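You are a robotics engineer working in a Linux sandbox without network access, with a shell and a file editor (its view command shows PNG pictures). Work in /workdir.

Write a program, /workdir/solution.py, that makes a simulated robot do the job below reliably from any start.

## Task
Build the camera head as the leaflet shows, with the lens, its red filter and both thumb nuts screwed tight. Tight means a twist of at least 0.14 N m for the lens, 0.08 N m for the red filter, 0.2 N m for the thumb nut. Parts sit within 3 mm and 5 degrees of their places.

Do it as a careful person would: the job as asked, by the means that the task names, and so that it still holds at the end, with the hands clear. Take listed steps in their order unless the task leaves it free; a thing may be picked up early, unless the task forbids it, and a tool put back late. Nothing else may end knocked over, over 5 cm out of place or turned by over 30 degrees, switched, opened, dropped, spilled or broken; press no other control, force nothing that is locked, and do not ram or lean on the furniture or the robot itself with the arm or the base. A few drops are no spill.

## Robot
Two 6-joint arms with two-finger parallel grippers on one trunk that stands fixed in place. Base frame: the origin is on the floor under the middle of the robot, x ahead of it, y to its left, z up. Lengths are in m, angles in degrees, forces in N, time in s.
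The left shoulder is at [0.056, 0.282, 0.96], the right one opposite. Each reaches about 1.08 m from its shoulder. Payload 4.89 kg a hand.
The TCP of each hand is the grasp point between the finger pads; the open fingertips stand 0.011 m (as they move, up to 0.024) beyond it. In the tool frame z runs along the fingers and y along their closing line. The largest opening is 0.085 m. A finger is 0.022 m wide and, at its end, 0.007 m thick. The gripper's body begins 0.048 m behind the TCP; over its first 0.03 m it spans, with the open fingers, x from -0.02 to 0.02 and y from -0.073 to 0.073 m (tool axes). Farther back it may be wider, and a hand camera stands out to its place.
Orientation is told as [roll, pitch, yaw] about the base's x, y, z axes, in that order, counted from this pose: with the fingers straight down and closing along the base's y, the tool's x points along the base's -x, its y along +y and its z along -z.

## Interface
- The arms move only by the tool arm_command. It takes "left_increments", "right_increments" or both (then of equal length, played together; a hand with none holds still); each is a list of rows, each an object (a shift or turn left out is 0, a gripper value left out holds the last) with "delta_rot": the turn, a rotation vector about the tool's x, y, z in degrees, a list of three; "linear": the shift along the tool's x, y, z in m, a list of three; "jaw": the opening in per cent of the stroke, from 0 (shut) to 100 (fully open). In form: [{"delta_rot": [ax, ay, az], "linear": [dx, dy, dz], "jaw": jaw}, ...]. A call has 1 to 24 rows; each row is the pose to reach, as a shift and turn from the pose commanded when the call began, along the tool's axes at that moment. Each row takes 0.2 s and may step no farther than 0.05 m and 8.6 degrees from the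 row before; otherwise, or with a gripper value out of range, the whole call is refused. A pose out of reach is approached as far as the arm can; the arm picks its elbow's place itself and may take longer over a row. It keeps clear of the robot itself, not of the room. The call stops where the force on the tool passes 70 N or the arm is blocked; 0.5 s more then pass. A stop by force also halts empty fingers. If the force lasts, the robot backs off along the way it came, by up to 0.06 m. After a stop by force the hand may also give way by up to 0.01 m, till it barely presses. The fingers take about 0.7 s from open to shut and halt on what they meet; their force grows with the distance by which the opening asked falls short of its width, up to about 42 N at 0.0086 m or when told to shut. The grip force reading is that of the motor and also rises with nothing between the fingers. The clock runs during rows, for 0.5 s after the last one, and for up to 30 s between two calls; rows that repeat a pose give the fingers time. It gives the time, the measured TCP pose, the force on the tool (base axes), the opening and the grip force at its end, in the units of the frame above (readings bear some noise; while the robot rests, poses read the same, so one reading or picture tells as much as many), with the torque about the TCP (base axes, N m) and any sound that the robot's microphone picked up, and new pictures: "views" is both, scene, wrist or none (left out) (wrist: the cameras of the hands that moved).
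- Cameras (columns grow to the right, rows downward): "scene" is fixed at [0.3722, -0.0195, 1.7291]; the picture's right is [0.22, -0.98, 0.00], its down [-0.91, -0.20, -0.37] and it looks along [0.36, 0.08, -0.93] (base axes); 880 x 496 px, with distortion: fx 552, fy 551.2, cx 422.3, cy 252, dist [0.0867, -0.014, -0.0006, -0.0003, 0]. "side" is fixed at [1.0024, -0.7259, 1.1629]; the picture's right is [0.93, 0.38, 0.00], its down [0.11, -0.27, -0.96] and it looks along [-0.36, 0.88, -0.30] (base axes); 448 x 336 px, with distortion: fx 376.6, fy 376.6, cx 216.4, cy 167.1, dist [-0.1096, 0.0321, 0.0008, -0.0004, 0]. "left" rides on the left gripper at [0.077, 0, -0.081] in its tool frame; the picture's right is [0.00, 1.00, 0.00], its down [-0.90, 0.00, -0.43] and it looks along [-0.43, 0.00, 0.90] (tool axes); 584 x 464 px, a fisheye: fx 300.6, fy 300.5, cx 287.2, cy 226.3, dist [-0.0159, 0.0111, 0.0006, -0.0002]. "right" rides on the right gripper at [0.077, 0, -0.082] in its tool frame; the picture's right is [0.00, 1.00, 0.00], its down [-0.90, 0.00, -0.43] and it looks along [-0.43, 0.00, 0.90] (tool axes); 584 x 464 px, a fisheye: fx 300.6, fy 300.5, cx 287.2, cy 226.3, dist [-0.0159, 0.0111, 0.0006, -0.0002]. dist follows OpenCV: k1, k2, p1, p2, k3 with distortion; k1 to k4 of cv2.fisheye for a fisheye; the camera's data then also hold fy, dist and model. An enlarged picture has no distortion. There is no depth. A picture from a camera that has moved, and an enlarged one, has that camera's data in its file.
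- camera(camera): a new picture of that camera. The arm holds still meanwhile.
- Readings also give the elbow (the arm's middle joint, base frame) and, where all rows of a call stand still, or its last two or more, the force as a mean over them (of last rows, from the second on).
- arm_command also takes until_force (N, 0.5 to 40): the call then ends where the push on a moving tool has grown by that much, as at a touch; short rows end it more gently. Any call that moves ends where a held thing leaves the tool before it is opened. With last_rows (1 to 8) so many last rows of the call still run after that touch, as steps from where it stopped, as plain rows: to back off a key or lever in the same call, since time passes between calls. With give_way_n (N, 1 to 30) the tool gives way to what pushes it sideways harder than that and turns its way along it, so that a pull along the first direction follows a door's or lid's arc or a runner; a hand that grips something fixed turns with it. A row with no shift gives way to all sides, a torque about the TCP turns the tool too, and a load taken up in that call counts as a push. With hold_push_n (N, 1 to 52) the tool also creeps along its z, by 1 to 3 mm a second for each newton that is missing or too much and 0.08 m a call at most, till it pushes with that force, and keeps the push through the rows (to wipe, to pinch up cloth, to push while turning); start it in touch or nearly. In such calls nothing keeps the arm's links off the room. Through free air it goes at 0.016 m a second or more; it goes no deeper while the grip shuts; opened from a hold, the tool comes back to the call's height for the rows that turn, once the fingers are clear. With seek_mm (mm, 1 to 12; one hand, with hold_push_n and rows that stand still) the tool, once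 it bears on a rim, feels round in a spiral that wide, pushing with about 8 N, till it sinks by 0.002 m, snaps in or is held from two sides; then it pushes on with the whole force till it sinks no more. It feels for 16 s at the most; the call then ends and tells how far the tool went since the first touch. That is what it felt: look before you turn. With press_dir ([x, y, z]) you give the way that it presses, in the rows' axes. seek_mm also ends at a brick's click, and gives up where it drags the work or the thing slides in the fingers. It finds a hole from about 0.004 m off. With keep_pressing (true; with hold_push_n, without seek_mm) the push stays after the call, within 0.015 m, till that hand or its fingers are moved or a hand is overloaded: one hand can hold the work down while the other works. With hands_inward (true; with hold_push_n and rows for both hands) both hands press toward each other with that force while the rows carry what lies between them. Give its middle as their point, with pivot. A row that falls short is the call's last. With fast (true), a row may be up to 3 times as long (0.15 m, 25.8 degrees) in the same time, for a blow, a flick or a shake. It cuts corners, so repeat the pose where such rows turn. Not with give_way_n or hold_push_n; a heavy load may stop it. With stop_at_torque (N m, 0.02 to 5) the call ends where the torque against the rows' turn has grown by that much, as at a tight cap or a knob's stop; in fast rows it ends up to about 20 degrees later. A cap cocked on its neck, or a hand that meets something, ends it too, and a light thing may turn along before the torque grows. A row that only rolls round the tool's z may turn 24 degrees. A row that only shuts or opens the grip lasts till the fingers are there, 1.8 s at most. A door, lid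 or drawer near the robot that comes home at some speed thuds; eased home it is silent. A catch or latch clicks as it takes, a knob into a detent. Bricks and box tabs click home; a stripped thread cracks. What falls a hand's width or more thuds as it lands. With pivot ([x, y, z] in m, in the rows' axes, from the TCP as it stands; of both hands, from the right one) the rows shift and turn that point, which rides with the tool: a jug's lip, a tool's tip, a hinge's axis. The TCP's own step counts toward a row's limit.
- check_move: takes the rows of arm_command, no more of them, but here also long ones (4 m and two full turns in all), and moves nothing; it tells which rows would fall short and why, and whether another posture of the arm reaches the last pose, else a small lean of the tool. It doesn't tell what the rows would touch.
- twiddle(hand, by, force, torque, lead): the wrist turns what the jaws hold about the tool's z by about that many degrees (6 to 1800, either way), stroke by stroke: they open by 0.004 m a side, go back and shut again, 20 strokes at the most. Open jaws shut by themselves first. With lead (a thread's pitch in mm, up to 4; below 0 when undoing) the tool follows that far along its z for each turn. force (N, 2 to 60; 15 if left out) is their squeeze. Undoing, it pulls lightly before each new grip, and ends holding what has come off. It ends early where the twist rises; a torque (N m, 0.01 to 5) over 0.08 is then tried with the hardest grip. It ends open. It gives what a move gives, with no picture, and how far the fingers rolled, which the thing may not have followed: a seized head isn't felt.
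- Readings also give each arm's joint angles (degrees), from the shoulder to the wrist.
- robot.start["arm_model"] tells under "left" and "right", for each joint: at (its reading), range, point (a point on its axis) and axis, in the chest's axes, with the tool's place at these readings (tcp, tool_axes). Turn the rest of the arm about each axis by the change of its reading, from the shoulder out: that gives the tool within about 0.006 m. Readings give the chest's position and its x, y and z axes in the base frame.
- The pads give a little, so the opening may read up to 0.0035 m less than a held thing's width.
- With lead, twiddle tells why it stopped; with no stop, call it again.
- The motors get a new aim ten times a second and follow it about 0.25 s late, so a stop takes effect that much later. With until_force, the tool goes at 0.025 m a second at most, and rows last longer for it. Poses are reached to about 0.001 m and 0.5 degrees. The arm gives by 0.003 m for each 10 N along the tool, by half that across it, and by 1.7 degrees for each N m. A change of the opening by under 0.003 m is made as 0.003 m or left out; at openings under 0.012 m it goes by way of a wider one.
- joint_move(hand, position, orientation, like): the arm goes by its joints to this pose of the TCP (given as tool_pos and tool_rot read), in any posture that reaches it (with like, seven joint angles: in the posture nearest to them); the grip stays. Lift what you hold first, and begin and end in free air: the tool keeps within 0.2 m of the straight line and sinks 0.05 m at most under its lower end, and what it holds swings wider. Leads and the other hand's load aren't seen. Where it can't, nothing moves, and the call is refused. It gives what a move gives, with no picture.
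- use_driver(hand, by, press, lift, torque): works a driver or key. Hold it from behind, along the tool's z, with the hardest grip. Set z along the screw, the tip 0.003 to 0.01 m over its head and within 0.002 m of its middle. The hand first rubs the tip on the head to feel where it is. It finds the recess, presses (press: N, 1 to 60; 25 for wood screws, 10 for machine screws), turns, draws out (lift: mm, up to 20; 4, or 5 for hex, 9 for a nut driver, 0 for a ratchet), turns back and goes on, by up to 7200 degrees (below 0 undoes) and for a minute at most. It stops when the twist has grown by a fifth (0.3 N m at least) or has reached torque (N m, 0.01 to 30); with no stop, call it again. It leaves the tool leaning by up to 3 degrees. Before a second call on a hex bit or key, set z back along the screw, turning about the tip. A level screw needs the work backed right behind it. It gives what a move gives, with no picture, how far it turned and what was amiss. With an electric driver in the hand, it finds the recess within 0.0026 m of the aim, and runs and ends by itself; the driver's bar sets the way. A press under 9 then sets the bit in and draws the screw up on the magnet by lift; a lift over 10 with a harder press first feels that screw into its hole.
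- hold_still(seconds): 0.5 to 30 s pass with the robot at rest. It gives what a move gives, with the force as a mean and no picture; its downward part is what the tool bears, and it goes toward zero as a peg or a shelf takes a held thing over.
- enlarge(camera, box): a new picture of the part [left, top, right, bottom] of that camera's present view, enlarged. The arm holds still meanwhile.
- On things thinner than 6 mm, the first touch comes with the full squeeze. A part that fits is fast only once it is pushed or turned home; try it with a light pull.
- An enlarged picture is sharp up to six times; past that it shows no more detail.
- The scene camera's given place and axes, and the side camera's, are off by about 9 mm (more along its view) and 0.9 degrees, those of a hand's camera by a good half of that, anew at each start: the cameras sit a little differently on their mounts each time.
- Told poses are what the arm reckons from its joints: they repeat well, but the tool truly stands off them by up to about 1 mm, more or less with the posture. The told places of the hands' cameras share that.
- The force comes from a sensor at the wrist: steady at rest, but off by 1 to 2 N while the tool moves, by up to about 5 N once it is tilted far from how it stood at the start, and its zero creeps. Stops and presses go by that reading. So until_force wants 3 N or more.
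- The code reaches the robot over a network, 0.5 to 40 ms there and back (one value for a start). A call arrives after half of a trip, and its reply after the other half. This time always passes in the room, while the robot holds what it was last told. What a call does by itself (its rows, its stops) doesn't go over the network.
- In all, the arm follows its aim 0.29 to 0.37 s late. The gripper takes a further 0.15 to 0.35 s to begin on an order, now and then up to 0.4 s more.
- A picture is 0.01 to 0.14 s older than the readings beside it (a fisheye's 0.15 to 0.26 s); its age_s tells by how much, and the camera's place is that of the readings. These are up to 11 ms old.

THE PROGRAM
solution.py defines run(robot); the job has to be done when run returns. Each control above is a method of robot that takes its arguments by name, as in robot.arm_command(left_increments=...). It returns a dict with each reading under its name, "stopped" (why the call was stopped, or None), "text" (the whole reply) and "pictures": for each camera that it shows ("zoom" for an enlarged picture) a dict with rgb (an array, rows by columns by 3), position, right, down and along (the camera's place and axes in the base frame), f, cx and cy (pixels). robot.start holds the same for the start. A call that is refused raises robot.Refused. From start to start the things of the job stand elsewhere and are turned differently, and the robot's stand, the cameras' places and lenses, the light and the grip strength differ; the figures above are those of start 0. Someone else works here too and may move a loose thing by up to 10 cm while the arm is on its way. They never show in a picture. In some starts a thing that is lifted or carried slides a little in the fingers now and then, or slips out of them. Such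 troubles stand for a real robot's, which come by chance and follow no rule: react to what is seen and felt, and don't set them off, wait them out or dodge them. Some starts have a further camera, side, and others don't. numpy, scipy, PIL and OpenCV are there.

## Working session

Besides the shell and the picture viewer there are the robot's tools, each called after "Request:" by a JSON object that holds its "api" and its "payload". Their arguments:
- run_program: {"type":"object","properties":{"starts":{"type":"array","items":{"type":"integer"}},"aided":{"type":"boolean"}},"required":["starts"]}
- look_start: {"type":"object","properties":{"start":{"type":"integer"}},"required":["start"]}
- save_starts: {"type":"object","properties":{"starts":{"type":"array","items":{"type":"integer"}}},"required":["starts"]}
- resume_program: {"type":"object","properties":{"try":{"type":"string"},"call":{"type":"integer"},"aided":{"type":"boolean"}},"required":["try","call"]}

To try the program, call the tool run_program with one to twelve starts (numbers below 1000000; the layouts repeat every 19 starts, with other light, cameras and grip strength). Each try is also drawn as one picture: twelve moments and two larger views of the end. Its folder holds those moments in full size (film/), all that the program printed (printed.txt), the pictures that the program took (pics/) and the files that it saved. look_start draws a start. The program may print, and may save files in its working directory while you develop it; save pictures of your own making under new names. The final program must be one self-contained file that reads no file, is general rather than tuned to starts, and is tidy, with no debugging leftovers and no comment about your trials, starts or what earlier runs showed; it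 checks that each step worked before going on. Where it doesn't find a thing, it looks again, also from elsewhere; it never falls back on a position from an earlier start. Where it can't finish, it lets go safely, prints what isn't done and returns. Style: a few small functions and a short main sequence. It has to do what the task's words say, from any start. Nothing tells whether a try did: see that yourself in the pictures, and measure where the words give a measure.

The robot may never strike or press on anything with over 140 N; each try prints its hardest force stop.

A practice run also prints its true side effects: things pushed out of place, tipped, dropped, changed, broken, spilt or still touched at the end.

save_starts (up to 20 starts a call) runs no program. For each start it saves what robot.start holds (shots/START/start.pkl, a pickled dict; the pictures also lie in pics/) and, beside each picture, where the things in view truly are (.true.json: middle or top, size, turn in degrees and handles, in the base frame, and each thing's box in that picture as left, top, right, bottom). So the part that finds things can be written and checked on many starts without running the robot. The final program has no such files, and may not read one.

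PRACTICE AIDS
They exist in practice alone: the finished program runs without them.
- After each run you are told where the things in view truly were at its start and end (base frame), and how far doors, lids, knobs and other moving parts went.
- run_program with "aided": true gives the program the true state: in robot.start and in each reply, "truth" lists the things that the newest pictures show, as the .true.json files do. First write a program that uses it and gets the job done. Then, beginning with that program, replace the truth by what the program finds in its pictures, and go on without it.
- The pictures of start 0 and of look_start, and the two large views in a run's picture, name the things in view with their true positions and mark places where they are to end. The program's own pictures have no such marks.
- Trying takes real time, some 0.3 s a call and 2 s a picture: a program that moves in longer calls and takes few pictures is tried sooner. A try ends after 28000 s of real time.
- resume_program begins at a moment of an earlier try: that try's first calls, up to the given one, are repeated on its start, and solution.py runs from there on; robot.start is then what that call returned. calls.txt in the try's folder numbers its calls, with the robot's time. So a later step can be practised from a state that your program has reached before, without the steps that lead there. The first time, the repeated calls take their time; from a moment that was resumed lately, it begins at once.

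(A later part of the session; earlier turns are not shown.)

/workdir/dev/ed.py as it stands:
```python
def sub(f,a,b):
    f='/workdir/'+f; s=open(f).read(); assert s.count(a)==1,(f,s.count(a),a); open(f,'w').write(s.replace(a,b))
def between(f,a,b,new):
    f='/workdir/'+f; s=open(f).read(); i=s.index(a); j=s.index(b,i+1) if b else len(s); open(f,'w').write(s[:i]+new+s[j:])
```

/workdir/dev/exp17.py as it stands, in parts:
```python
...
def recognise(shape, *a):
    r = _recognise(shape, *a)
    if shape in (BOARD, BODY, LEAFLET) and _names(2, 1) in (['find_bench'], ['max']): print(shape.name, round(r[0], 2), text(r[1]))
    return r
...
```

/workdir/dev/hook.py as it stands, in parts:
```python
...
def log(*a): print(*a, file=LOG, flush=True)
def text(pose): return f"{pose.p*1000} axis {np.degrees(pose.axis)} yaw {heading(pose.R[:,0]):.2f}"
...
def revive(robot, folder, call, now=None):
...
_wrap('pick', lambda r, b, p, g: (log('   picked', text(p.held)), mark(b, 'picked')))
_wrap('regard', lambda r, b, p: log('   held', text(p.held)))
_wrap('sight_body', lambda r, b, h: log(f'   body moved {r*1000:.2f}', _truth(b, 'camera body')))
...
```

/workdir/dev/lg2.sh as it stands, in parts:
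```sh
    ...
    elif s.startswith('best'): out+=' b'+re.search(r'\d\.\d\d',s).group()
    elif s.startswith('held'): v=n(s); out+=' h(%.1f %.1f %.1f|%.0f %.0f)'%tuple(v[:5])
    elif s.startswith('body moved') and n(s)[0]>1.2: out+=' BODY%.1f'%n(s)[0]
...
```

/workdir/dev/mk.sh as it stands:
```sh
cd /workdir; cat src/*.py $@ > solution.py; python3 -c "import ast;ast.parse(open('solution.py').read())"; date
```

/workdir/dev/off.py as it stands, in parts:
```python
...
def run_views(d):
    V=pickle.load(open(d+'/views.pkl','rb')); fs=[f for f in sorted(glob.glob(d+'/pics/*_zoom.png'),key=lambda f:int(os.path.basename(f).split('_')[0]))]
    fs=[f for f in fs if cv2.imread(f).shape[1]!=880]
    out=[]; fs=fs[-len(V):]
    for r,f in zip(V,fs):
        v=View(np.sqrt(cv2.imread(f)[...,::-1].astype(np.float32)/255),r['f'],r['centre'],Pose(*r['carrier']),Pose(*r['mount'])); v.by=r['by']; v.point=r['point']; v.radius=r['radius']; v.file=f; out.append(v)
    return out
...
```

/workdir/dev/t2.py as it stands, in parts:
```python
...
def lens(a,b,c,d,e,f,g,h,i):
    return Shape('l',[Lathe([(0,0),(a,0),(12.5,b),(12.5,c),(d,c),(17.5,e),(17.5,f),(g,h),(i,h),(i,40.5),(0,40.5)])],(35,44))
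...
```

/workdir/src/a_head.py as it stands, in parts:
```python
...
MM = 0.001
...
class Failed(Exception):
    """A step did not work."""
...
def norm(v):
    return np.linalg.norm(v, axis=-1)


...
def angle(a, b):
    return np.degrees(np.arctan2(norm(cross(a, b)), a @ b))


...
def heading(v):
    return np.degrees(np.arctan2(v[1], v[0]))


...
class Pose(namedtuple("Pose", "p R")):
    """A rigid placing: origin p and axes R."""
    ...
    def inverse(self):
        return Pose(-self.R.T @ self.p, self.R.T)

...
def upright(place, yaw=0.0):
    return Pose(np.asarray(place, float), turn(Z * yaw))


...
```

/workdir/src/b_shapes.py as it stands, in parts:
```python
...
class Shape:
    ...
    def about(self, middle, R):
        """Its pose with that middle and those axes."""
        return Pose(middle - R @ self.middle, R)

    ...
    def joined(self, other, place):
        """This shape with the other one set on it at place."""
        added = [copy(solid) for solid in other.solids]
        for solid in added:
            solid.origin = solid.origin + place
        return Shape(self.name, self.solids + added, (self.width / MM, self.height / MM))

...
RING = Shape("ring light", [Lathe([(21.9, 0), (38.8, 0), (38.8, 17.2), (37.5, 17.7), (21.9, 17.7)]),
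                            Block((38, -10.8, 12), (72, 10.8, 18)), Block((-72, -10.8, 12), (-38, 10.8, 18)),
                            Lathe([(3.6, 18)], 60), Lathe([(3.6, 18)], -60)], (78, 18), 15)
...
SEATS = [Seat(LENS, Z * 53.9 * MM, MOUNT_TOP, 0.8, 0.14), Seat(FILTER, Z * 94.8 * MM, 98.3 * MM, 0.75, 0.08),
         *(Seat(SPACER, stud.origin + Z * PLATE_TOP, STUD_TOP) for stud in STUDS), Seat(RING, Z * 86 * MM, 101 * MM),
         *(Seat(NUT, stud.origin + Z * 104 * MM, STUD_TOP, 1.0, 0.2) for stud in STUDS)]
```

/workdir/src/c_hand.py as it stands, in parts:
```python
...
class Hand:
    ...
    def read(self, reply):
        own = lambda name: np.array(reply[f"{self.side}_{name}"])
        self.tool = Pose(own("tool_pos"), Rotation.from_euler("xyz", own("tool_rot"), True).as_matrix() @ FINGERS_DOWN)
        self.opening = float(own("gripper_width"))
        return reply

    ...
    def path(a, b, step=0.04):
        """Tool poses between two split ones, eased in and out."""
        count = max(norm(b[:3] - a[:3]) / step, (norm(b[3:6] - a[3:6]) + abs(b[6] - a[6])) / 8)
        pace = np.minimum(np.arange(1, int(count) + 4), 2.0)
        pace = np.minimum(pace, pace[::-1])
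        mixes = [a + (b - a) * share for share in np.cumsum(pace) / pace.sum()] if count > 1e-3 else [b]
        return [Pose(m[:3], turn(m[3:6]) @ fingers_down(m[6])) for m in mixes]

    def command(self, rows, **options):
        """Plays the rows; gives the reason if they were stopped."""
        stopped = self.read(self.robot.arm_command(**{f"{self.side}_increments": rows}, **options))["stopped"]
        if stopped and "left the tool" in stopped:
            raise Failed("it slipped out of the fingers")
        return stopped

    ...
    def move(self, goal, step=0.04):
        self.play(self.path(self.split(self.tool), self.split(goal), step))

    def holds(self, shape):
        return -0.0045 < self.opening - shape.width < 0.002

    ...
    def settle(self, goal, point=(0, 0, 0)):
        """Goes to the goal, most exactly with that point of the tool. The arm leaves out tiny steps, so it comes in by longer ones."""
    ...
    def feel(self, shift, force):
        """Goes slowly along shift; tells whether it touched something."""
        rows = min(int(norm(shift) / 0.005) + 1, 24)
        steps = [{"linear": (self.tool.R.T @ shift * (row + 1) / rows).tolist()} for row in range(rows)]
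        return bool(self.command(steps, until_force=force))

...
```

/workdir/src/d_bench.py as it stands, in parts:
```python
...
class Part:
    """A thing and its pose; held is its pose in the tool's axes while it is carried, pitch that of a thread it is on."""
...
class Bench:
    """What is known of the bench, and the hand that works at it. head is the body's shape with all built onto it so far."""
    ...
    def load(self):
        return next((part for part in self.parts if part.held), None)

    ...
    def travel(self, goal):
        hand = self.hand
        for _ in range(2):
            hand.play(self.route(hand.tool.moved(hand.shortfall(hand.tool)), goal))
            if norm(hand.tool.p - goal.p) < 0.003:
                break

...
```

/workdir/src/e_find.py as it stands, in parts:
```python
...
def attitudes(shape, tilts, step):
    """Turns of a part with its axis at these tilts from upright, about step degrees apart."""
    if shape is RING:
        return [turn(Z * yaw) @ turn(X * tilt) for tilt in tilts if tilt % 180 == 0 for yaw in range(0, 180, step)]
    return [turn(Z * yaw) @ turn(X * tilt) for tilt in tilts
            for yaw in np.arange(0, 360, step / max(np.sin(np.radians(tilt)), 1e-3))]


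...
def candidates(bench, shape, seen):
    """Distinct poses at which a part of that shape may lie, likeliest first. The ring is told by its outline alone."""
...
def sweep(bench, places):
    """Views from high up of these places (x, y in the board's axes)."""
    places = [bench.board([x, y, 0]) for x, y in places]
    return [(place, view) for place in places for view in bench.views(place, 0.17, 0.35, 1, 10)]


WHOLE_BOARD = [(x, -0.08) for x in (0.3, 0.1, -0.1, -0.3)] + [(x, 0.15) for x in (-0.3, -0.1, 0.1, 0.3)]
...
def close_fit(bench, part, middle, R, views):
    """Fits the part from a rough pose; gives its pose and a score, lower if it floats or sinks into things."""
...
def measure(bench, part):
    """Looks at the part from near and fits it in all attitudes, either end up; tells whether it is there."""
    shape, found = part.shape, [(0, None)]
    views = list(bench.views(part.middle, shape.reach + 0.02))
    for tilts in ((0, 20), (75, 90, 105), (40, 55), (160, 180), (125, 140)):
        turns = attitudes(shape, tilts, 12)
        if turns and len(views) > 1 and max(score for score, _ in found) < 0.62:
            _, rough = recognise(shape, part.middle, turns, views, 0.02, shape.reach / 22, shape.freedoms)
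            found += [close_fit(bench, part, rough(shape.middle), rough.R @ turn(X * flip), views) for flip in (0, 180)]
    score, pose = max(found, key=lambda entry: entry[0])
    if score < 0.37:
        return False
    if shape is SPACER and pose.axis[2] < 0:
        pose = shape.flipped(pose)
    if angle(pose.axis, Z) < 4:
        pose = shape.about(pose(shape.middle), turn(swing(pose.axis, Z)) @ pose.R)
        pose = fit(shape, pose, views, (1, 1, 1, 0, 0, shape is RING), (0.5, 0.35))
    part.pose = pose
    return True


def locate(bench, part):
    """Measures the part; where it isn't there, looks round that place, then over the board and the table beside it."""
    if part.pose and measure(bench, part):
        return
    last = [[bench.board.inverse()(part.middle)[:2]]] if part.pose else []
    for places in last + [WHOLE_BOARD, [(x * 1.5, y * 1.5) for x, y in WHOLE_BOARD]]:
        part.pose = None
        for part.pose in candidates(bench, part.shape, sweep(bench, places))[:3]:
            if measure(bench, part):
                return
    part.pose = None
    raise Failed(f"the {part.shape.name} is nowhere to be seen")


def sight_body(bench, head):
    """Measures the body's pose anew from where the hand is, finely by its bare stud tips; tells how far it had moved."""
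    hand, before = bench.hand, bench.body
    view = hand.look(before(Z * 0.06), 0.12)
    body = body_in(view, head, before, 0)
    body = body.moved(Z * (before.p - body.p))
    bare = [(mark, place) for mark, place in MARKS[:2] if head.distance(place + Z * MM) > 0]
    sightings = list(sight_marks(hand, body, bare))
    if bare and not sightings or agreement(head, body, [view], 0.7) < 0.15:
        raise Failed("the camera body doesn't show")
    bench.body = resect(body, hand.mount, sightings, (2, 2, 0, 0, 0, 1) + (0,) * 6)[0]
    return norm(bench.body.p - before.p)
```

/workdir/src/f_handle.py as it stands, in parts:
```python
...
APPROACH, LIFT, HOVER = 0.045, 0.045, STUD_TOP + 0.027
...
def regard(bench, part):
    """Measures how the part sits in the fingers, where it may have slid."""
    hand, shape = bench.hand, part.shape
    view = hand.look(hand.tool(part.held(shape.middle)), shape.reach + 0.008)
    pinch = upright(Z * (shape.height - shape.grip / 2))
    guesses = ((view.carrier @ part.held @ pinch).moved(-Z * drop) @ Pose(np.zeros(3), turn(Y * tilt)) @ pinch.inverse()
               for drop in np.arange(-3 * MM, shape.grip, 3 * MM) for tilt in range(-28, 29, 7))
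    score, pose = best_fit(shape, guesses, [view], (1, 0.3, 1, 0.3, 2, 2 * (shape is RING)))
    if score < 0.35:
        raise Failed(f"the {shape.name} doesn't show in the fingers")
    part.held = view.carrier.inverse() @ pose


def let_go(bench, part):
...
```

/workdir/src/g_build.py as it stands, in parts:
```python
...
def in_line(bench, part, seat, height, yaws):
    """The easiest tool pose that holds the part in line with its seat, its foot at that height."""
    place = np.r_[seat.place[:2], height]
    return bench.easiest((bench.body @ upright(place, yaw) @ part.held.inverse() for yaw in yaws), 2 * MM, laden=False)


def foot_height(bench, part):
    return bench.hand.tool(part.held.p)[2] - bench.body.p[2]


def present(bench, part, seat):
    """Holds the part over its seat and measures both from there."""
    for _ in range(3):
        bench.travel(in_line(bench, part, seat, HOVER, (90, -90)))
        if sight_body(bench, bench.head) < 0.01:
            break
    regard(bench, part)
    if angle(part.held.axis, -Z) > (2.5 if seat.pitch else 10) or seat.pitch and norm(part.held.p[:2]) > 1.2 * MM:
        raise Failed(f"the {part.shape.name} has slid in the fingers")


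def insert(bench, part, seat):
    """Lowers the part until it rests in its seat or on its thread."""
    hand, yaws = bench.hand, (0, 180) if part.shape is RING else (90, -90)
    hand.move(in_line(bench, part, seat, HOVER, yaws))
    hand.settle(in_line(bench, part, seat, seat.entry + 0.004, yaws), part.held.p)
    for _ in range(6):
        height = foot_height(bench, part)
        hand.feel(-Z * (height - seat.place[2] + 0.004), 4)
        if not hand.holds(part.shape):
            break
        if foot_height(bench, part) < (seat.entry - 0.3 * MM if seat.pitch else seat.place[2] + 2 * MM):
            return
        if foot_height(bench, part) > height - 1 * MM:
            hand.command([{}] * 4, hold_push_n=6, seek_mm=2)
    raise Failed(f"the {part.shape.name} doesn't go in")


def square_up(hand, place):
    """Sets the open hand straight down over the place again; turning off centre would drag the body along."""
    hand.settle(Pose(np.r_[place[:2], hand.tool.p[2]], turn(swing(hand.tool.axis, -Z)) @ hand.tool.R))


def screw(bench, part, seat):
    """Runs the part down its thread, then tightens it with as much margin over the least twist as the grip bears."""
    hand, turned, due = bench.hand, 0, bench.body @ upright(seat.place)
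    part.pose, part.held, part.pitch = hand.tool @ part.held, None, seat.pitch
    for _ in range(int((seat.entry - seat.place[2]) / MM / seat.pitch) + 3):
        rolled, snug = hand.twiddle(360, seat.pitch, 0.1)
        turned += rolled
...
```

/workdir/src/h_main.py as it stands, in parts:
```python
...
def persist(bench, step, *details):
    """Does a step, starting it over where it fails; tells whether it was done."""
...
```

```bash
cd /workdir && python3 - <<'E'
import sys; sys.path.insert(0,'dev')
from ed import *
sub('src/f_handle.py','''    """Measures how the part sits in the fingers, where it may have slid."""
    hand, shape = bench.hand, part.shape
''','''    """Measures how the part sits in the fingers; tells how far it has slid since that was last done."""
    hand, shape, before = bench.hand, part.shape, part.held
''')
sub('src/f_handle.py','''    part.held = view.carrier.inverse() @ pose
''','''    part.held = view.carrier.inverse() @ pose
    return norm(part.held(shape.hull) - before(shape.hull)).max()
''')
between('src/g_build.py','def present(','def square_up(','''def present(bench, part, seat):
    """Holds the part over its seat and measures both from there."""
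    for _ in range(3):
        bench.travel(in_line(bench, part, seat, HOVER, (90, -90)))
        if sight_body(bench, bench.head) < 0.01:
            break
    regard(bench, part)


def aim(bench, part, seat):
    """Brings the part in line just above its seat, and looks whether it has slid in the fingers on the way."""
    hand, yaws = bench.hand, (0, 180) if part.shape is RING else (90, -90)
    for first in (True, False, False, False):
        if angle(part.held.axis, -Z) > (2.5 if seat.pitch else 10) or seat.pitch and norm(part.held.p[:2]) > 1.2 * MM:
            break
        if first:
            hand.move(in_line(bench, part, seat, HOVER, yaws))
        hand.settle(in_line(bench, part, seat, seat.entry + 0.004, yaws), part.held.p)
        if regard(bench, part) < 1 * MM:
            return
    raise Failed(f"the {part.shape.name} has slid in the fingers")


def insert(bench, part, seat):
    """Lowers the part until it rests in its seat or on its thread."""
    hand = bench.hand
    for _ in range(6):
        height = foot_height(bench, part)
        hand.feel(-Z * (height - seat.place[2] + 0.004), 4)
        if not hand.holds(part.shape) or regard(bench, part) > 4 * MM:
            break
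        if foot_height(bench, part) < (seat.entry - 0.3 * MM if seat.pitch else seat.place[2] + 2 * MM):
            return
        if foot_height(bench, part) > height - 1 * MM:
            hand.command([{}] * 4, hold_push_n=6, seek_mm=2)
    raise Failed(f"the {part.shape.name} doesn't go in")


''')
sub('src/g_build.py','''    insert(bench, part, seat)
''','''    aim(bench, part, seat)
    insert(bench, part, seat)
''')
between('src/e_find.py','def locate(','def sight_body(','''def whereabouts(bench, part):
    """Poses at which to look for the part: its last one, round that, on board and table and, for the ring, round the lens."""
    last = [[bench.board.inverse()(part.middle)[:2]]] if part.pose else []
    yield from [part.pose] * len(last)
    for places in last + [WHOLE_BOARD, [(x * 1.5, y * 1.5) for x, y in WHOLE_BOARD]]:
        part.pose = None
        yield from candidates(bench, part.shape, sweep(bench, places))[:3]
    yield from (bench.body @ upright(Z * height) for height in (0.05, 0.095) if part.shape is RING)


def locate(bench, part):
    for part.pose in whereabouts(bench, part):
        if measure(bench, part):
            return
    part.pose = None
    raise Failed(f"the {part.shape.name} is nowhere to be seen")


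''')
sub('dev/hook.py',"log('   held', text(p.held)))","log('   held', text(p.held), f'slid {r*1000:.2f}'))")
sub('dev/lg2.sh',"out+=' h(%.1f %.1f %.1f|%.0f %.0f)'%tuple(v[:5])","out+=' h(%.1f %.1f %.1f|%.0f %.0f)'%tuple(v[:5])+('~%.1f'%v[-1] if 'slid' in s else '')")
E
cat > dev/exp20.py <<'E'


def run(robot):
    b, done = revive(robot, '035_start101', 300, 302)
    part = b.load; part.pose, part.held = b.body @ upright(SEATS[4].place), None
    print(persist(b, install, SEATS[4]))
E
bash dev/mk.sh dev/hook.py dev/exp20.py
```

```text
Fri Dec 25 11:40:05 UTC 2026
```

Request:
{"api": "resume_program", "payload": {"try": "035_start101", "call": 302}}

```text
start 101: the program ran to its end; ended at 885 s after 42 calls; force stops 0; side effects: none; picture: runs/037_start101/film.png
truly, at the start (base frame, m): camera body middle [0.494, -0.381, 0.806], turned -89.0 degrees; ring light middle [0.55, -0.615, 0.759], turned 69.0 degrees; spacer middle [0.537, -0.21, 0.793], turned -89.0 degrees; spacer middle [0.536, -0.14, 0.793], turned -89.0 degrees; lens middle [0.336, -0.483, 0.768], turned -109.0 degrees; red filter middle [0.504, -0.06, 0.751], turned -39.0 degrees; thumb nut middle [0.333, -0.298, 0.757], turned 74.0 degrees; thumb nut middle [0.323, -0.683, 0.757], turned 126.0 degrees; camera kit board middle [0.449, -0.382, 0.754], turned -89.0 degrees
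truly, at the end (base frame, m): camera body middle [0.496, -0.38, 0.806], turned -94.0 degrees; ring light middle [0.497, -0.38, 0.845], turned 86.0 degrees; spacer middle [0.491, -0.44, 0.805], turned -102.0 degrees; spacer middle [0.499, -0.321, 0.805], turned -112.0 degrees; lens middle [0.496, -0.38, 0.826], turned 112.0 degrees; red filter middle [0.496, -0.38, 0.851], turned -131.0 degrees; thumb nut middle [0.333, -0.298, 0.757], turned 74.0 degrees; thumb nut middle [0.323, -0.683, 0.757], turned 126.0 degrees; camera kit board middle [0.449, -0.382, 0.754], turned -89.0 degrees; leaflet middle [0.821, -0.326, 0.873], turned -90.0 degrees
truly, parts that move: brown mailer left inner wall turns from 90 (shut) to 0 (open) degrees: 0 at the start, 0 to 0 on the way, 0 at the end
done ring light 881.5
True
```

```bash
cd /workdir && bash dev/lg2.sh 037_start101 | cut -c1-420; grep -v "^#.*settle" runs/037_start101/log.txt | cut -c1-200 | head -70
```

```text
=== 037_start101
 0.52@1 M:ring; GT/l0/o85 b0.57 h(-0.5 -0.1 16.1|1 -0)~1.0 b0.63 h(-0.4 -0.1 17.8|1 -0)~5.4 b0.65 h(-0.4 -0.1 17.8|1 -0)~0.1 fg40 b0.57 h(-0.4 -0.1 17.5|1 -0)~0.7 in(0.4 0.6 85.5) b0.68 ok-0.1 @ 344 t 881.5

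#303 t796.8 rest<revive<run {'seconds': 1} p[ 497.5 -382.   894.1] r[-0.3, 2.6, -92.8] F[0.2, -0.5, -1.0] M[0.1, 0.03, 0.01] w85.3 g0  
#304 t800.7 travel<views<measure  p[ 516.8 -385.7  966.5] r[-0.1, -10.1, -15.0] F[1.4, -0.5, -1.0] M[0.07, 0.17, 0.01] w85.3 g0  
#305 view 0 views<measure<locate
#306 t804.4 travel<views<measure  p[ 507.  -361.5  966.3] r[0.1, -10.0, 60.0] F[0.7, -1.6, 0.2] M[0.23, 0.09, 0.06] w85.3 g0  
#307 view 1 views<measure<locate
      agree ring light 0.53
      fit 0.52@1
      agree ring light 0.27
      agree ring light 0.20
      agree ring light 0.18
   measure ring light True [ 494.92 -378.7   809.05] tilt 0.0 []
   grip True open 85 lean 0 [ 0.    0.   16.15] axis [  0.    0.  -57.3] yaw 0.00
#308 t811.5 jaws<pick<fetch  p[ 507.  -361.5  966.3] r[0.1, -9.9, 60.0] F[0.5, -1.8, -0.1] M[0.26, 0.04, 0.06] w85.3 g0  
#309 t816.6 travel<pick<fetch  p[ 494.9 -378.5  861.4] r[0.1, 0.2, -71.0] F[-0.2, 0.0, 0.0] M[0.0, -0.01, 0.02] w85.3 g0  
#310 view 2 pick<fetch<install
      agree ring light 0.55
#315 t824.3 feel<pick<fetch {'until_force': 6} p[ 494.9 -378.4  815.9] r[0.1, 0.2, -71.5] F[0.0, -0.4, -0.1] M[0.07, 0.0, 0.03] w85.3 g0  
#321 t833.8 jaws<pick<fetch  p[ 495.3 -378.3  816.5] r[0.0, 0.3, -71.7] F[0.1, -0.3, -0.4] M[0.07, 0.09, 0.02] w78.0 g40  
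#322 t836.6 move<lift<pick  p[ 494.7 -378.6  906.4] r[0.1, 0.2, -71.6] F[-0.2, 0.0, -2.2] M[0.01, -0.02, 0.0] w78.0 g41  
   picked [-0.29 -0.02 16.21] axis [  0.2   0.1 -57.3] yaw -0.14
== picked at call 322 cpu 7
#323 t839.9 travel<present<install  p[ 496.7 -380.   906.6] r[0.2, 0.2, -4.3] F[0.0, -0.4, -2.0] M[0.05, 0.0, 0.02] w78.0 g40  
#324 view 3 sight_body<present<install
#325 view 4 sight_marks<sight_body<present
      agree stud tip 0.79
#326 view 5 sight_marks<sight_body<present
      agree stud tip 0.80
      agree camera body 0.49
   resect 2 [0.03 0.01 0.04 0.01] [ 496.25 -380.19  750.43] axis [ 0.  -0.  57.3] yaw -93.85 
   body moved 0.16 []
#327 view 6 regard<present<install
      best ring light 0.57 [ 497.13 -380.15  890.44] axis [-0.63 -0.22 57.29] yaw 175.82
   held [-0.51 -0.15 16.15] axis [  0.88  -0.17 -57.29] yaw -0.04 slid 1.01
== presented at call 327 cpu 14
#328 t850.5 move<aim<install  p[ 496.4 -380.   906.1] r[-0.2, 0.9, -93.6] F[-0.1, -0.1, -1.0] M[0.0, -0.01, 0.03] w77.5 g40  
#333 view 7 regard<aim<install
      best ring light 0.63 [ 496.37 -380.32  853.56] axis [ 0.24  0.24 57.29] yaw 89.96
   held [-0.39 -0.14 17.84] axis [  1.09  -0.05 -57.29] yaw -3.97 slid 5.36
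#335 view 8 regard<aim<install
      best ring light 0.65 [ 496.21 -380.29  855.59] axis [ 0.23  0.28 57.29] yaw 86.24
   held [-0.37 -0.1  17.81] axis [  1.14  -0.06 -57.28] yaw -3.89 slid 0.14
#336 t869.6 feel<insert<install {'until_force': 4} p[ 497.  -380.5  853.4] r[-0.3, 0.8, -97.8] F[-0.6, -0.7, -0.2] M[0.07, -0.03, 0.01] w77.5 g40 row 5: TOUCH; cp now lies on the row's line, as far al
#337 view 9 regard<insert<install
      best ring light 0.57 [ 496.81 -380.63  835.91] axis [ 0.18  0.64 57.29] yaw 86.23
   held [-0.39 -0.09 17.49] axis [  1.42  -0.17 -57.28] yaw -3.94 slid 0.70
   inserted [ 0.39  0.58 85.48] axis [-0.61  0.17 57.29] yaw 179.99
== inserted at call 337 cpu 28
#338 t875.6 jaws<let_go<install  p[ 497.  -380.5  853.5] r[-0.3, 0.8, -97.8] F[-0.7, -0.9, -0.9] M[0.13, -0.09, 0.03] w85.3 g0  
#339 t877.6 move<let_go<install  p[ 496.3 -380.7  898. ] r[-0.1, 0.8, -97.8] F[-0.6, 0.1, -1.1] M[0.0, -0.07, 0.0] w85.3 g0  
#340 t881.5 travel<confirm<install  p[ 496.3 -380.3  920.9] r[0.3, -0.2, -3.9] F[-0.5, -0.6, -0.8] M[0.08, -0.07, 0.0] w85.3 g0  
#341 view 10 sight_body<confirm<install
#342 view 11 sight_marks<sight_body<confirm
      agree stud tip 0.77
#343 view 12 sight_marks<sight_body<confirm
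      agree stud tip 0.72
      agree camera body 0.67
   resect 2 [0.13 0.01 0.14 0.01] [ 496.31 -380.13  750.43] axis [-0.  -0.  57.3] yaw -93.85 
   body moved 0.08 []
#344 view 13 confirm<install<persist
      best ring light 0.68 [ 496.91 -380.72  836.29] axis [ 0.42  0.11 57.29] yaw -93.81
   confirmed [ 496.31 -380.13  836.43] axis [-0.  -0.  57.3] yaw -93.85 []
== installed ring light at call 344 cpu 33
```

```bash
cd /workdir && cat > dev/exp20.py <<'E'


def run(robot):
    b, done = revive(robot, '035_start101', 300, 302)
    part = b.load; part.pose, part.held = None, None
    print(persist(b, install, SEATS[4]))
E
bash dev/mk.sh dev/hook.py dev/exp20.py
```

```text
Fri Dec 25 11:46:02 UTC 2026
```

Request:
{"api": "resume_program", "payload": {"try": "035_start101", "call": 302}}

```text
start 101: the program ran to its end; ended at 1036 s after 120 calls; force stops 0; side effects: none; picture: runs/038_start101/film.png
truly, at the start (base frame, m): camera body middle [0.494, -0.381, 0.806], turned -89.0 degrees; ring light middle [0.55, -0.615, 0.759], turned 69.0 degrees; spacer middle [0.537, -0.21, 0.793], turned -89.0 degrees; spacer middle [0.536, -0.14, 0.793], turned -89.0 degrees; lens middle [0.336, -0.483, 0.768], turned -109.0 degrees; red filter middle [0.504, -0.06, 0.751], turned -39.0 degrees; thumb nut middle [0.333, -0.298, 0.757], turned 74.0 degrees; thumb nut middle [0.323, -0.683, 0.757], turned 126.0 degrees; camera kit board middle [0.449, -0.382, 0.754], turned -89.0 degrees
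truly, at the end (base frame, m): camera body middle [0.496, -0.38, 0.806], turned -94.0 degrees; ring light middle [0.496, -0.38, 0.845], turned 86.0 degrees; spacer middle [0.491, -0.44, 0.805], turned -102.0 degrees; spacer middle [0.499, -0.321, 0.805], turned -112.0 degrees; lens middle [0.496, -0.38, 0.826], turned 112.0 degrees; red filter middle [0.496, -0.38, 0.851], turned -131.0 degrees; thumb nut middle [0.333, -0.298, 0.757], turned 74.0 degrees; thumb nut middle [0.323, -0.683, 0.757], turned 126.0 degrees; camera kit board middle [0.449, -0.382, 0.754], turned -89.0 degrees; leaflet middle [0.821, -0.326, 0.873], turned -90.0 degrees
truly, parts that move: brown mailer left inner wall turns from 90 (shut) to 0 (open) degrees: 0 at the start, 0 to 0 on the way, 0 at the end
install: the ring light is nowhere to be seen
done ring light 1032.7
True
```

```bash
cd /workdir && bash dev/lg2.sh 038_start101 | cut -c1-420
```

```text
=== 038_start101
 M:ring NO; M:ring NO; 
   !! ('the ring light is nowhere to be seen',) ['locate', 'fetch', 'install']
   M:ring NO; 0.51@2 M:ring; GT/l0/o85 b0.58 h(0.1 -0.1 16.0|1 -0)~1.5 b0.63 h(0.3 -0.1 16.1|1 -1)~0.2 fg41 b0.57 h(0.3 -0.1 16.0|1 -1)~0.4 in(-0.3 0.5 85.6) b0.69 ok-0.3 @ 422 t 1032.7
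```

```bash
cd /workdir && grep -v "^#.*\(settle\|sweep\)" runs/038_start101/log.txt | cut -c1-170 | head -70
```

```text
#303 t796.8 rest<revive<run {'seconds': 1} p[ 497.5 -382.   894.1] r[-0.3, 2.6, -92.8] F[0.3, -0.4, -1.5] M[0.07, 0.05, 0.01] w85.3 g0  
#336 t857.4 travel<views<measure  p[ 519.5 -384.6  929.1] r[0.0, -10.2, -15.4] F[1.0, -1.0, 0.1] M[0.14, 0.14, 0.03] w85.3 g0  
#337 t859.1 travel<views<measure  p[ 517.1 -385.4  930. ] r[-0.4, -9.9, -14.8] F[1.3, -0.6, -1.1] M[0.09, 0.16, 0.03] w85.3 g0  
#338 view 16 views<measure<locate
#339 t862.8 travel<views<measure  p[ 506.7 -361.6  930.9] r[0.1, -10.3, 59.7] F[0.3, -1.5, -0.7] M[0.24, 0.0, 0.05] w85.3 g0  
#340 view 17 views<measure<locate
      agree ring light 0.26
      agree ring light 0.21
      agree ring light 0.35
      agree ring light 0.15
   measure ring light False [ 496.08 -380.19  809.43] tilt 0.0 []
#341 t870.8 travel<views<measure  p[ 517.1 -386.   975.7] r[-0.2, -9.8, -14.8] F[0.9, -0.9, -0.7] M[0.11, 0.12, 0.03] w85.3 g0  
#342 view 18 views<measure<locate
#343 t874.5 travel<views<measure  p[ 506.3 -361.4  975.6] r[-0.1, -10.1, 59.9] F[-0.4, -1.2, 0.0] M[0.18, -0.07, 0.03] w85.3 g0  
#344 view 19 views<measure<locate
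      agree ring light 0.17
      agree ring light 0.23
      agree ring light 0.27
      agree ring light 0.38
   measure ring light False [ 496.08 -380.19  854.43] tilt 0.0 []
   !! Failed ('the ring light is nowhere to be seen',) ['locate', 'fetch', 'install']
== recover at call 344 cpu 20
#345 t881.3 rest<recover<recover {'seconds': 1} p[ 506.4 -361.4  975.6] r[-0.1, -10.1, 59.9] F[-0.8, -1.3, 0.2] M[0.2, -0.12, 0.03] w85.3 g0  
#346 t882.1 jaws<recover<recover  p[ 506.4 -361.4  975.6] r[-0.1, -10.1, 59.9] F[-0.8, -1.3, -0.3] M[0.21, -0.11, 0.02] w85.3 g0  
#347 t883.8 move<recover<recover  p[ 506.5 -361.3  985. ] r[-0.1, -10.1, 59.9] F[-0.1, -1.0, -0.5] M[0.17, -0.02, 0.04] w85.3 g0  
#380 t946.5 travel<views<measure  p[ 515.6 -385.5  931.5] r[-0.2, -9.9, -15.0] F[1.1, -1.0, -0.2] M[0.14, 0.14, 0.03] w85.3 g0  
#381 view 36 views<measure<locate
#382 t950.2 travel<views<measure  p[ 507.6 -361.4  930.8] r[0.2, -10.1, 60.2] F[0.9, -1.4, -0.2] M[0.21, 0.1, 0.05] w85.3 g0  
#383 view 37 views<measure<locate
      agree ring light 0.30
      agree ring light 0.32
      agree ring light 0.28
      agree ring light 0.18
   measure ring light False [ 496.08 -380.19  809.43] tilt 0.0 []
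#384 t958.5 travel<views<measure  p[ 516.4 -386.7  975.4] r[0.1, -10.4, -15.2] F[1.1, 0.3, -0.8] M[-0.05, 0.14, -0.02] w85.3 g0  
#385 view 38 views<measure<locate
#386 t962.2 travel<views<measure  p[ 507.1 -360.9  975.5] r[0.5, -10.0, 59.8] F[-0.2, -0.7, -0.9] M[0.15, -0.05, 0.03] w85.3 g0  
#387 view 39 views<measure<locate
      agree ring light 0.51
      fit 0.51@2
      agree ring light 0.29
      agree ring light 0.19
      agree ring light 0.15
   measure ring light True [ 495.11 -378.5   808.83] tilt 0.0 []
   grip True open 85 lean 0 [ 0.    0.   16.15] axis [  0.    0.  -57.3] yaw -0.00
#388 t968.5 jaws<pick<fetch  p[ 507.1 -360.9  975.6] r[0.5, -10.0, 59.8] F[0.2, -0.4, -1.0] M[0.11, 0.01, 0.04] w85.3 g0  
#389 t973.5 travel<pick<fetch  p[ 495.3 -378.7  861.5] r[-0.1, -0.1, -71.2] F[0.3, 0.2, -0.5] M[-0.03, 0.05, 0.03] w85.3 g0  
#390 view 40 pick<fetch<install
      agree ring light 0.54
#395 t981.2 feel<pick<fetch {'until_force': 6} p[ 495.3 -378.8  816.1] r[-0.1, -0.1, -71.2] F[-0.4, 0.0, -1.1] M[0.02, -0.07, 0.03] w85.3 g0  
#400 t989.3 jaws<pick<fetch  p[ 495.6 -378.4  816.2] r[-0.2, -0.1, -71.4] F[-0.1, -0.4, -1.8] M[0.05, 0.01, 0.02] w78.0 g41  
#401 t992.1 move<lift<pick  p[ 494.9 -378.2  906.5] r[-0.1, -0.1, -71.4] F[0.7, 0.2, -2.2] M[-0.02, 0.11, -0.01] w78.0 g41  
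   picked [ 0.16  0.02 16.21] axis [ -0.1  -0.1 -57.3] yaw 0.05
== picked at call 401 cpu 41
#402 t995.4 travel<present<install  p[ 496.3 -379.7  906.9] r[-0.1, 0.0, -3.8] F[-0.1, -0.2, -2.2] M[0.04, 0.0, 0.02] w78.0 g40  
#403 view 41 sight_body<present<install
#404 view 42 sight_marks<sight_body<present
      agree stud tip 0.81
#405 view 43 sight_marks<sight_body<present
      agree stud tip 0.80
      agree camera body 0.49
   resect 2 [0.05 0.01 0.05 0.01] [ 495.87 -380.16  750.43] axis [ 0.  -0.  57.3] yaw -93.86 
   body moved 0.22 []
#406 view 44 regard<present<install
      best ring light 0.58 [ 496.18 -379.85  890.87] axis [-0.89 -0.27 57.29] yaw 176.07
   held [ 0.12 -0.12 16.03] axis [  0.84  -0.47 -57.29] yaw 0.17 slid 1.50
== presented at call 406 cpu 48
#407 t1006.4 move<aim<install  p[ 496.6 -380.8  906.2] r[-0.3, 0.6, -93.6] F[0.1, -0.2, -2.4] M[0.01, 0.01, 0.0] w78.0 g40  
#413 view 45 regard<aim<install
      best ring light 0.63 [ 496.06 -379.65  855.27] axis [-0.18  0.25 57.29] yaw 86.30
```

```bash
cd /workdir && cat > dev/t28.py <<'E'
exec(open('/workdir/dev/off.py').read())
V=run_views('/workdir/runs/038_start101'); V2=run_views('/workdir/runs/037_start101'); V3=run_views('/workdir/runs/035_start101')
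st=pickle.load(open('/workdir/runs/035_start101/states.pkl','rb'))[300]
class R: start=pickle.load(open('/workdir/runs/035_start101/start.pkl','rb'))
b=Bench(R); b.board,b.body,b.leaflet=(Pose(*st[k]) for k in ('board','body','leaflet'))
for s in SEATS[:4]: b.head=b.head.joined(s.shape,s.place)
idx=[i for i,v in enumerate(V3) if 'measure' in v.by and i>100]
sets=[[V[i],V[i+1]] for i in (16,18,36,38)]+[V2[:2]]+[[V3[i],V3[i+1]] for i in idx[::2]]
for views in sets:
    part=Part(RING,RING.about(views[0].point,np.eye(3))); b.parts=[part]
    for div,step in ((22,12),(33,8),(45,6)):
        t=time.time()
        s,rough=recognise(RING,part.middle,attitudes(RING,(0,),step),views,.02,RING.reach/div,RING.freedoms)
        sc,p=close_fit(b,part,rough(RING.middle),rough.R,views)
        print(part.middle*1000,div,'%.2f'%s,rough(RING.middle)*1000,'tilt %.0f yaw %.0f'%(angle(rough.axis,Z),heading(rough.R[:,0])%180),'-> %.2f'%sc,p(RING.middle)*1000,'tilt %.0f yaw %.0f'%(angle(p.axis,Z),heading(p.R[:,0])%180),'%.1fs'%(time.time()-t))
E
python3 dev/t28.py
```

```text
[ 496.08 -380.19  809.43] 22 0.39 [ 492.64 -378.62  822.29] tilt 23 yaw 112 -> 0.23 [ 494.08 -377.14  818.57] tilt 25 yaw 112 1.2s
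[ 496.08 -380.19  809.43] 33 0.52 [ 493.86 -377.97  809.43] tilt 11 yaw 112 -> 0.52 [ 494.85 -378.37  808.97] tilt 1 yaw 109 1.6s
[ 496.08 -380.19  809.43] 45 0.62 [ 494.46 -378.56  809.43] tilt 3 yaw 108 -> 0.52 [ 494.84 -378.35  808.97] tilt 1 yaw 109 1.6s
[ 496.08 -380.19  854.43] 22 0.34 [ 488.1  -381.68  851.07] tilt 18 yaw 107 -> 0.15 [ 490.99 -380.71  846.28] tilt 17 yaw 105 1.4s
[ 496.08 -380.19  854.43] 33 0.33 [ 490.51 -380.13  848.69] tilt 17 yaw 85 -> 0.17 [ 489.94 -381.32  850.94] tilt 17 yaw 85 1.7s
[ 496.08 -380.19  854.43] 45 0.34 [ 489.19 -381.12  851.67] tilt 10 yaw 108 -> 0.16 [ 490.63 -380.38  848.05] tilt 18 yaw 106 2.1s
[ 496.08 -380.19  809.43] 22 0.44 [ 495.2  -378.31  819.2 ] tilt 22 yaw 108 -> 0.29 [ 496.18 -378.4   812.91] tilt 19 yaw 107 1.2s
[ 496.08 -380.19  809.43] 33 0.53 [ 493.86 -377.97  809.43] tilt 9 yaw 112 -> 0.50 [ 494.98 -378.45  809.  ] tilt 1 yaw 109 1.5s
[ 496.08 -380.19  809.43] 45 0.61 [ 494.46 -378.56  809.43] tilt 3 yaw 108 -> 0.52 [ 494.95 -378.39  808.85] tilt 1 yaw 108 1.3s
[ 496.08 -380.19  854.43] 22 0.51 [ 495.75 -377.1   808.19] tilt 7 yaw 106 -> 0.51 [ 495.23 -378.44  808.49] tilt 2 yaw 108 1.6s
[ 496.08 -380.19  854.43] 33 0.56 [ 494.25 -379.14  812.96] tilt 1 yaw 109 -> 0.51 [ 495.22 -378.44  808.53] tilt 2 yaw 108 1.5s
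[ 496.08 -380.19  854.43] 45 0.44 [ 495.23 -380.18  826.54] tilt 27 yaw 106 -> 0.37 [ 496.54 -378.08  809.36] tilt 13 yaw 108 2.0s
[ 496.08 -380.19  845.43] 22 0.45 [ 493.75 -378.24  824.54] tilt 22 yaw 108 -> 0.52 [ 494.98 -378.65  808.85] tilt 1 yaw 109 1.8s
[ 496.08 -380.19  845.43] 33 0.56 [ 494.07 -379.38  813.16] tilt 4 yaw 107 -> 0.52 [ 494.96 -378.64  808.83] tilt 1 yaw 108 1.6s
[ 496.08 -380.19  845.43] 45 0.32 [ 488.47 -383.86  854.82] tilt 23 yaw 109 -> 0.14 [ 488.52 -383.4   853.94] tilt 23 yaw 109 1.4s
[ 497.   -379.79  841.02] 22 0.42 [ 494.65 -378.62  828.26] tilt 21 yaw 107 -> 0.34 [ 496.35 -378.58  814.01] tilt 20 yaw 107 1.8s
[ 497.   -379.79  841.02] 33 0.56 [ 496.33 -377.85  810.77] tilt 22 yaw 109 -> 0.53 [ 495.1  -378.61  808.93] tilt 1 yaw 108 2.1s
[ 497.   -379.79  841.02] 45 0.40 [ 496.22 -380.13  825.68] tilt 26 yaw 107 -> 0.40 [ 496.09 -378.41  809.02] tilt 9 yaw 108 2.2s
[ 515.3  -387.11  759.87] 22 0.31 [ 524.35 -376.7   771.39] tilt 46 yaw 91 -> -0.01 [ 527.79 -376.15  762.12] tilt 45 yaw 97 1.7s
[ 515.3  -387.11  759.87] 33 0.23 [ 534.58 -374.14  768.31] tilt 9 yaw 72 -> -0.01 [ 524.69 -378.09  784.84] tilt 13 yaw 79 2.3s
[ 515.3  -387.11  759.87] 45 0.24 [ 527.13 -373.48  772.4 ] tilt 3 yaw 69 -> -0.02 [ 537.57 -376.12  768.94] tilt 3 yaw 67 1.9s
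```

```bash
cd /workdir && python3 dev/t26.py ring '02*' '03*' > /tmp/old_all.txt; python3 - <<'E'
import sys; sys.path.insert(0,'dev')
from ed import *
sub('src/e_find.py','0.02, shape.reach / 22, shape.freedoms)','0.02, min(shape.reach / 22, 2 * MM), shape.freedoms)')
E
python3 dev/t26.py ring '02*' '03*' > /tmp/new_all.txt; paste <(cut -d'|' -f1 /tmp/old_all.txt) <(cut -d' ' -f4-13 /tmp/new_all.txt) | cut -c1-170
```

```text
020_start0 [82, 83] True 0.66@0 vs 0.33@179 	True 0.66@0 vs 0.40@180 | was True 0.0 dp 0.0
020_start0 [86, 87] True 0.59@1 vs 0.25@174 	True 0.59@0 vs 0.34@176 | was True 0.0 dp 0.0
020_start12 [74, 75] True 0.63@1 vs 0.20@166 	True 0.63@1 vs 0.34@179 | was True 0.0 dp 0.0
020_start12 [77, 78] True 0.63@1 vs 0.37@178 	True 0.63@1 vs 0.25@176 | was True 0.0 dp 0.0
021_start58 [74, 75] True 0.62@11 vs 0.30@166 	True 0.62@11 vs 0.36@169 | was True 11.0 dp 0.1
022_start61 [26, 27] True 0.59@11 vs 0.34@168 	True 0.59@11 vs 0.33@168 | was True 11.1 dp 0.1
022_start61 [84, 85] True 0.59@11 vs 0.35@168 	True 0.59@11 vs 0.36@168 | was True 11.3 dp 0.0
022_start61 [88, 89] True 0.59@0 vs 0.32@163 	True 0.59@0 vs 0.30@173 | was True 0.0 dp 0.0
022_start79 [26, 27] True 0.61@0 vs 0.23@163 	True 0.62@0 vs 0.19@173 | was True 0.0 dp 0.0
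022_start79 [88, 89] True 0.63@0 vs 0.21@177 	True 0.62@0 vs 0.23@173 | was True 0.0 dp 0.0
023_start63 [26, 27] True 0.61@1 vs 0.31@174 	True 0.61@1 vs 0.32@174 | was True 0.0 dp 0.0
023_start63 [84, 85] True 0.59@1 vs 0.32@175 	True 0.59@1 vs 0.28@174 | was True 0.0 dp 0.0
023_start63 [87, 88] True 0.55@1 vs 0.30@174 	True 0.55@1 vs 0.20@171 | was True 0.0 dp 0.0
023_start65 [26, 27] True 0.57@1 vs 0.34@171 	True 0.56@1 vs 0.21@173 | was True 0.0 dp 0.4
023_start65 [88, 89] True 0.58@1 vs 0.28@164 	True 0.58@1 vs 0.35@174 | was True 0.0 dp 0.0
023_start65 [91, 92] False 0.10@105 vs 0.09@69 	False 0.00@25 vs -0.01@160 | was False 0.0 dp 0.0
023_start65 [94, 95] True 0.61@0 vs 0.30@175 	True 0.61@1 vs 0.27@176 | was True 0.0 dp 0.0
023_start66 [26, 27] True 0.64@0 vs 0.36@176 	True 0.64@0 vs 0.36@176 | was True 0.0 dp 0.0
023_start66 [90, 91] True 0.57@1 vs 0.31@177 	True 0.57@1 vs 0.31@177 | was True 0.0 dp 0.0
023_start66 [94, 95] True 0.58@0 vs 0.26@173 	True 0.58@0 vs 0.26@173 | was True 0.0 dp 0.0
023_start71 [26, 27] True 0.57@14 vs 0.33@166 	True 0.57@14 vs 0.29@166 | was True 14.1 dp 0.0
023_start71 [88, 89] True 0.59@14 vs 0.37@165 	True 0.59@14 vs 0.28@166 | was True 13.9 dp 0.0
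023_start71 [92, 93] True 0.55@1 vs 0.28@162 	True 0.54@1 vs 0.29@165 | was True 0.0 dp 0.0
027_start59 [26, 27] True 0.54@1 vs 0.21@167 	True 0.54@0 vs 0.20@175 | was True 0.0 dp 0.0
027_start59 [87, 88] True 0.58@1 vs 0.23@173 	True 0.57@1 vs 0.24@170 | was True 0.0 dp 0.0
027_start62 [26, 27] True 0.62@0 vs 0.30@175 	True 0.64@0 vs 0.26@175 | was True 0.0 dp 0.0
027_start62 [88, 89] True 0.62@0 vs 0.24@173 	True 0.62@0 vs 0.33@178 | was True 0.0 dp 0.0
027_start67 [26, 27] True 0.55@0 vs 0.30@176 	True 0.56@0 vs 0.32@175 | was True 0.0 dp 0.0
027_start67 [84, 85] True 0.56@0 vs 0.33@175 	True 0.56@0 vs 0.32@175 | was True 0.0 dp 0.0
027_start68 [26, 27] True 0.63@0 vs 0.18@164 	True 0.63@0 vs 0.20@175 | was True 0.0 dp 0.0
027_start68 [84, 85] True 0.57@0 vs 0.27@166 	True 0.57@0 vs 0.30@178 | was True 0.0 dp 0.0
027_start70 [26, 27] True 0.64@0 vs 0.31@174 	True 0.64@0 vs 0.24@173 | was True 0.0 dp 0.0
027_start70 [84, 85] True 0.64@0 vs 0.33@174 	True 0.64@0 vs 0.34@176 | was True 0.0 dp 0.0
027_start72 [26, 27] True 0.60@0 vs 0.32@176 	True 0.59@0 vs 0.26@170 | was True 0.0 dp 0.0
027_start72 [90, 91] True 0.59@1 vs 0.31@173 	True 0.60@0 vs 0.30@174 | was True 0.0 dp 0.0
027_start73 [26, 27] True 0.63@0 vs 0.40@178 	True 0.64@0 vs 0.38@178 | was True 0.0 dp 0.0
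027_start73 [84, 85] True 0.59@0 vs 0.39@178 	True 0.59@0 vs 0.38@178 | was True 0.0 dp 0.0
027_start73 [88, 89] True 0.51@1 vs 0.26@176 	True 0.51@1 vs 0.26@176 | was True 0.0 dp 0.0
027_start74 [26, 27] True 0.59@0 vs 0.28@174 	True 0.59@0 vs 0.26@171 | was True 0.0 dp 0.0
027_start74 [84, 85] True 0.59@1 vs 0.21@172 	True 0.59@1 vs 0.27@173 | was True 0.0 dp 0.0
027_start75 [26, 27] True 0.62@0 vs 0.29@174 	True 0.62@0 vs 0.32@173 | was True 0.0 dp 0.0
027_start75 [84, 85] True 0.55@1 vs 0.26@174 	True 0.56@1 vs 0.27@175 | was True 0.0 dp 0.0
027_start85 [26, 27] True 0.60@0 vs 0.31@177 	True 0.60@0 vs 0.31@176 | was True 0.0 dp 0.0
031_start90 [26, 27] True 0.52@14 vs 0.39@166 	True 0.52@14 vs 0.31@165 | was True 14.2 dp 0.0
031_start90 [91, 92] True 0.52@14 vs 0.32@165 	True 0.52@14 vs 0.34@166 | was True 14.2 dp 0.1
031_start90 [95, 96] True 0.56@1 vs 0.29@179 	True 0.56@1 vs 0.34@180 | was True 0.0 dp 0.0
031_start94 [26, 27] True 0.58@0 vs 0.28@174 	True 0.58@0 vs 0.29@174 | was True 0.0 dp 0.0
031_start94 [95, 96] True 0.56@0 vs 0.28@171 	True 0.56@1 vs 0.28@172 | was True 0.0 dp 0.0
034_start12 [26, 27] True 0.55@0 vs 0.22@174 	True 0.55@0 vs 0.19@173 | was True 0.0 dp 0.0
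034_start2 [26, 27] True 0.55@1 vs 0.27@164 	True 0.55@1 vs 0.23@171 | was True 0.0 dp 0.0
034_start7 [26, 27] True 0.59@1 vs 0.26@175 	True 0.58@1 vs 0.22@173 | was True 0.0 dp 0.0
035_start100 [26, 27] True 0.64@0 vs 0.28@175 	True 0.65@0 vs 0.29@175 | was True 0.0 dp 0.0
035_start100 [88, 89] True 0.65@0 vs 0.30@175 	True 0.65@0 vs 0.30@175 | was True 0.0 dp 0.0
035_start101 [26, 27] True 0.59@0 vs 0.24@174 	True 0.59@0 vs 0.24@177 | was True 0.0 dp 0.0
035_start101 [84, 85] True 0.61@1 vs 0.22@177 	True 0.61@1 vs 0.28@175 | was True 0.0 dp 0.0
035_start101 [103, 104] False 0.34@20 vs 0.13@168 	False 0.34@20 vs 0.13@168 | was False 1.9 dp 0.0
035_start101 [106, 107] False 0.01@156 vs -0.01@45 	False 0.04@168 vs 0.02@10 | was False 168.5 dp 0.0
035_start97 [26, 27] True 0.57@0 vs 0.30@173 	True 0.57@0 vs 0.27@171 | was True 0.0 dp 0.0
035_start97 [88, 89] True 0.53@0 vs 0.28@172 	True 0.53@1 vs 0.25@171 | was True 0.0 dp 0.1
035_start97 [91, 92] False -0.03@21 vs -0.06@153 	False -0.02@6 vs -0.04@175 | was False 0.0 dp 0.0
035_start97 [94, 95] True 0.55@1 vs 0.28@180 	True 0.56@1 vs 0.25@176 | was True 0.0 dp 0.0
037_start101 [0, 1] True 0.52@1 vs 0.15@159 	False 0.32@10 vs 0.19@168 | was True 0.0 dp 36.4
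038_start101 [16, 17] False 0.23@168 vs 0.23@25 	True 0.52@1 vs 0.21@173 | was False 0.0 dp 2.2
038_start101 [18, 19] False 0.26@14 vs 0.15@167 	False 0.18@16 vs 0.15@169 | was False 0.0 dp 0.0
038_start101 [36, 37] False 0.30@158 vs 0.29@19 	True 0.53@1 vs 0.14@173 | was False 0.0 dp 2.2
038_start101 [38, 39] True 0.51@2 vs 0.21@160 	False 0.35@12 vs 0.14@171 | was True 0.0 dp 45.6
```

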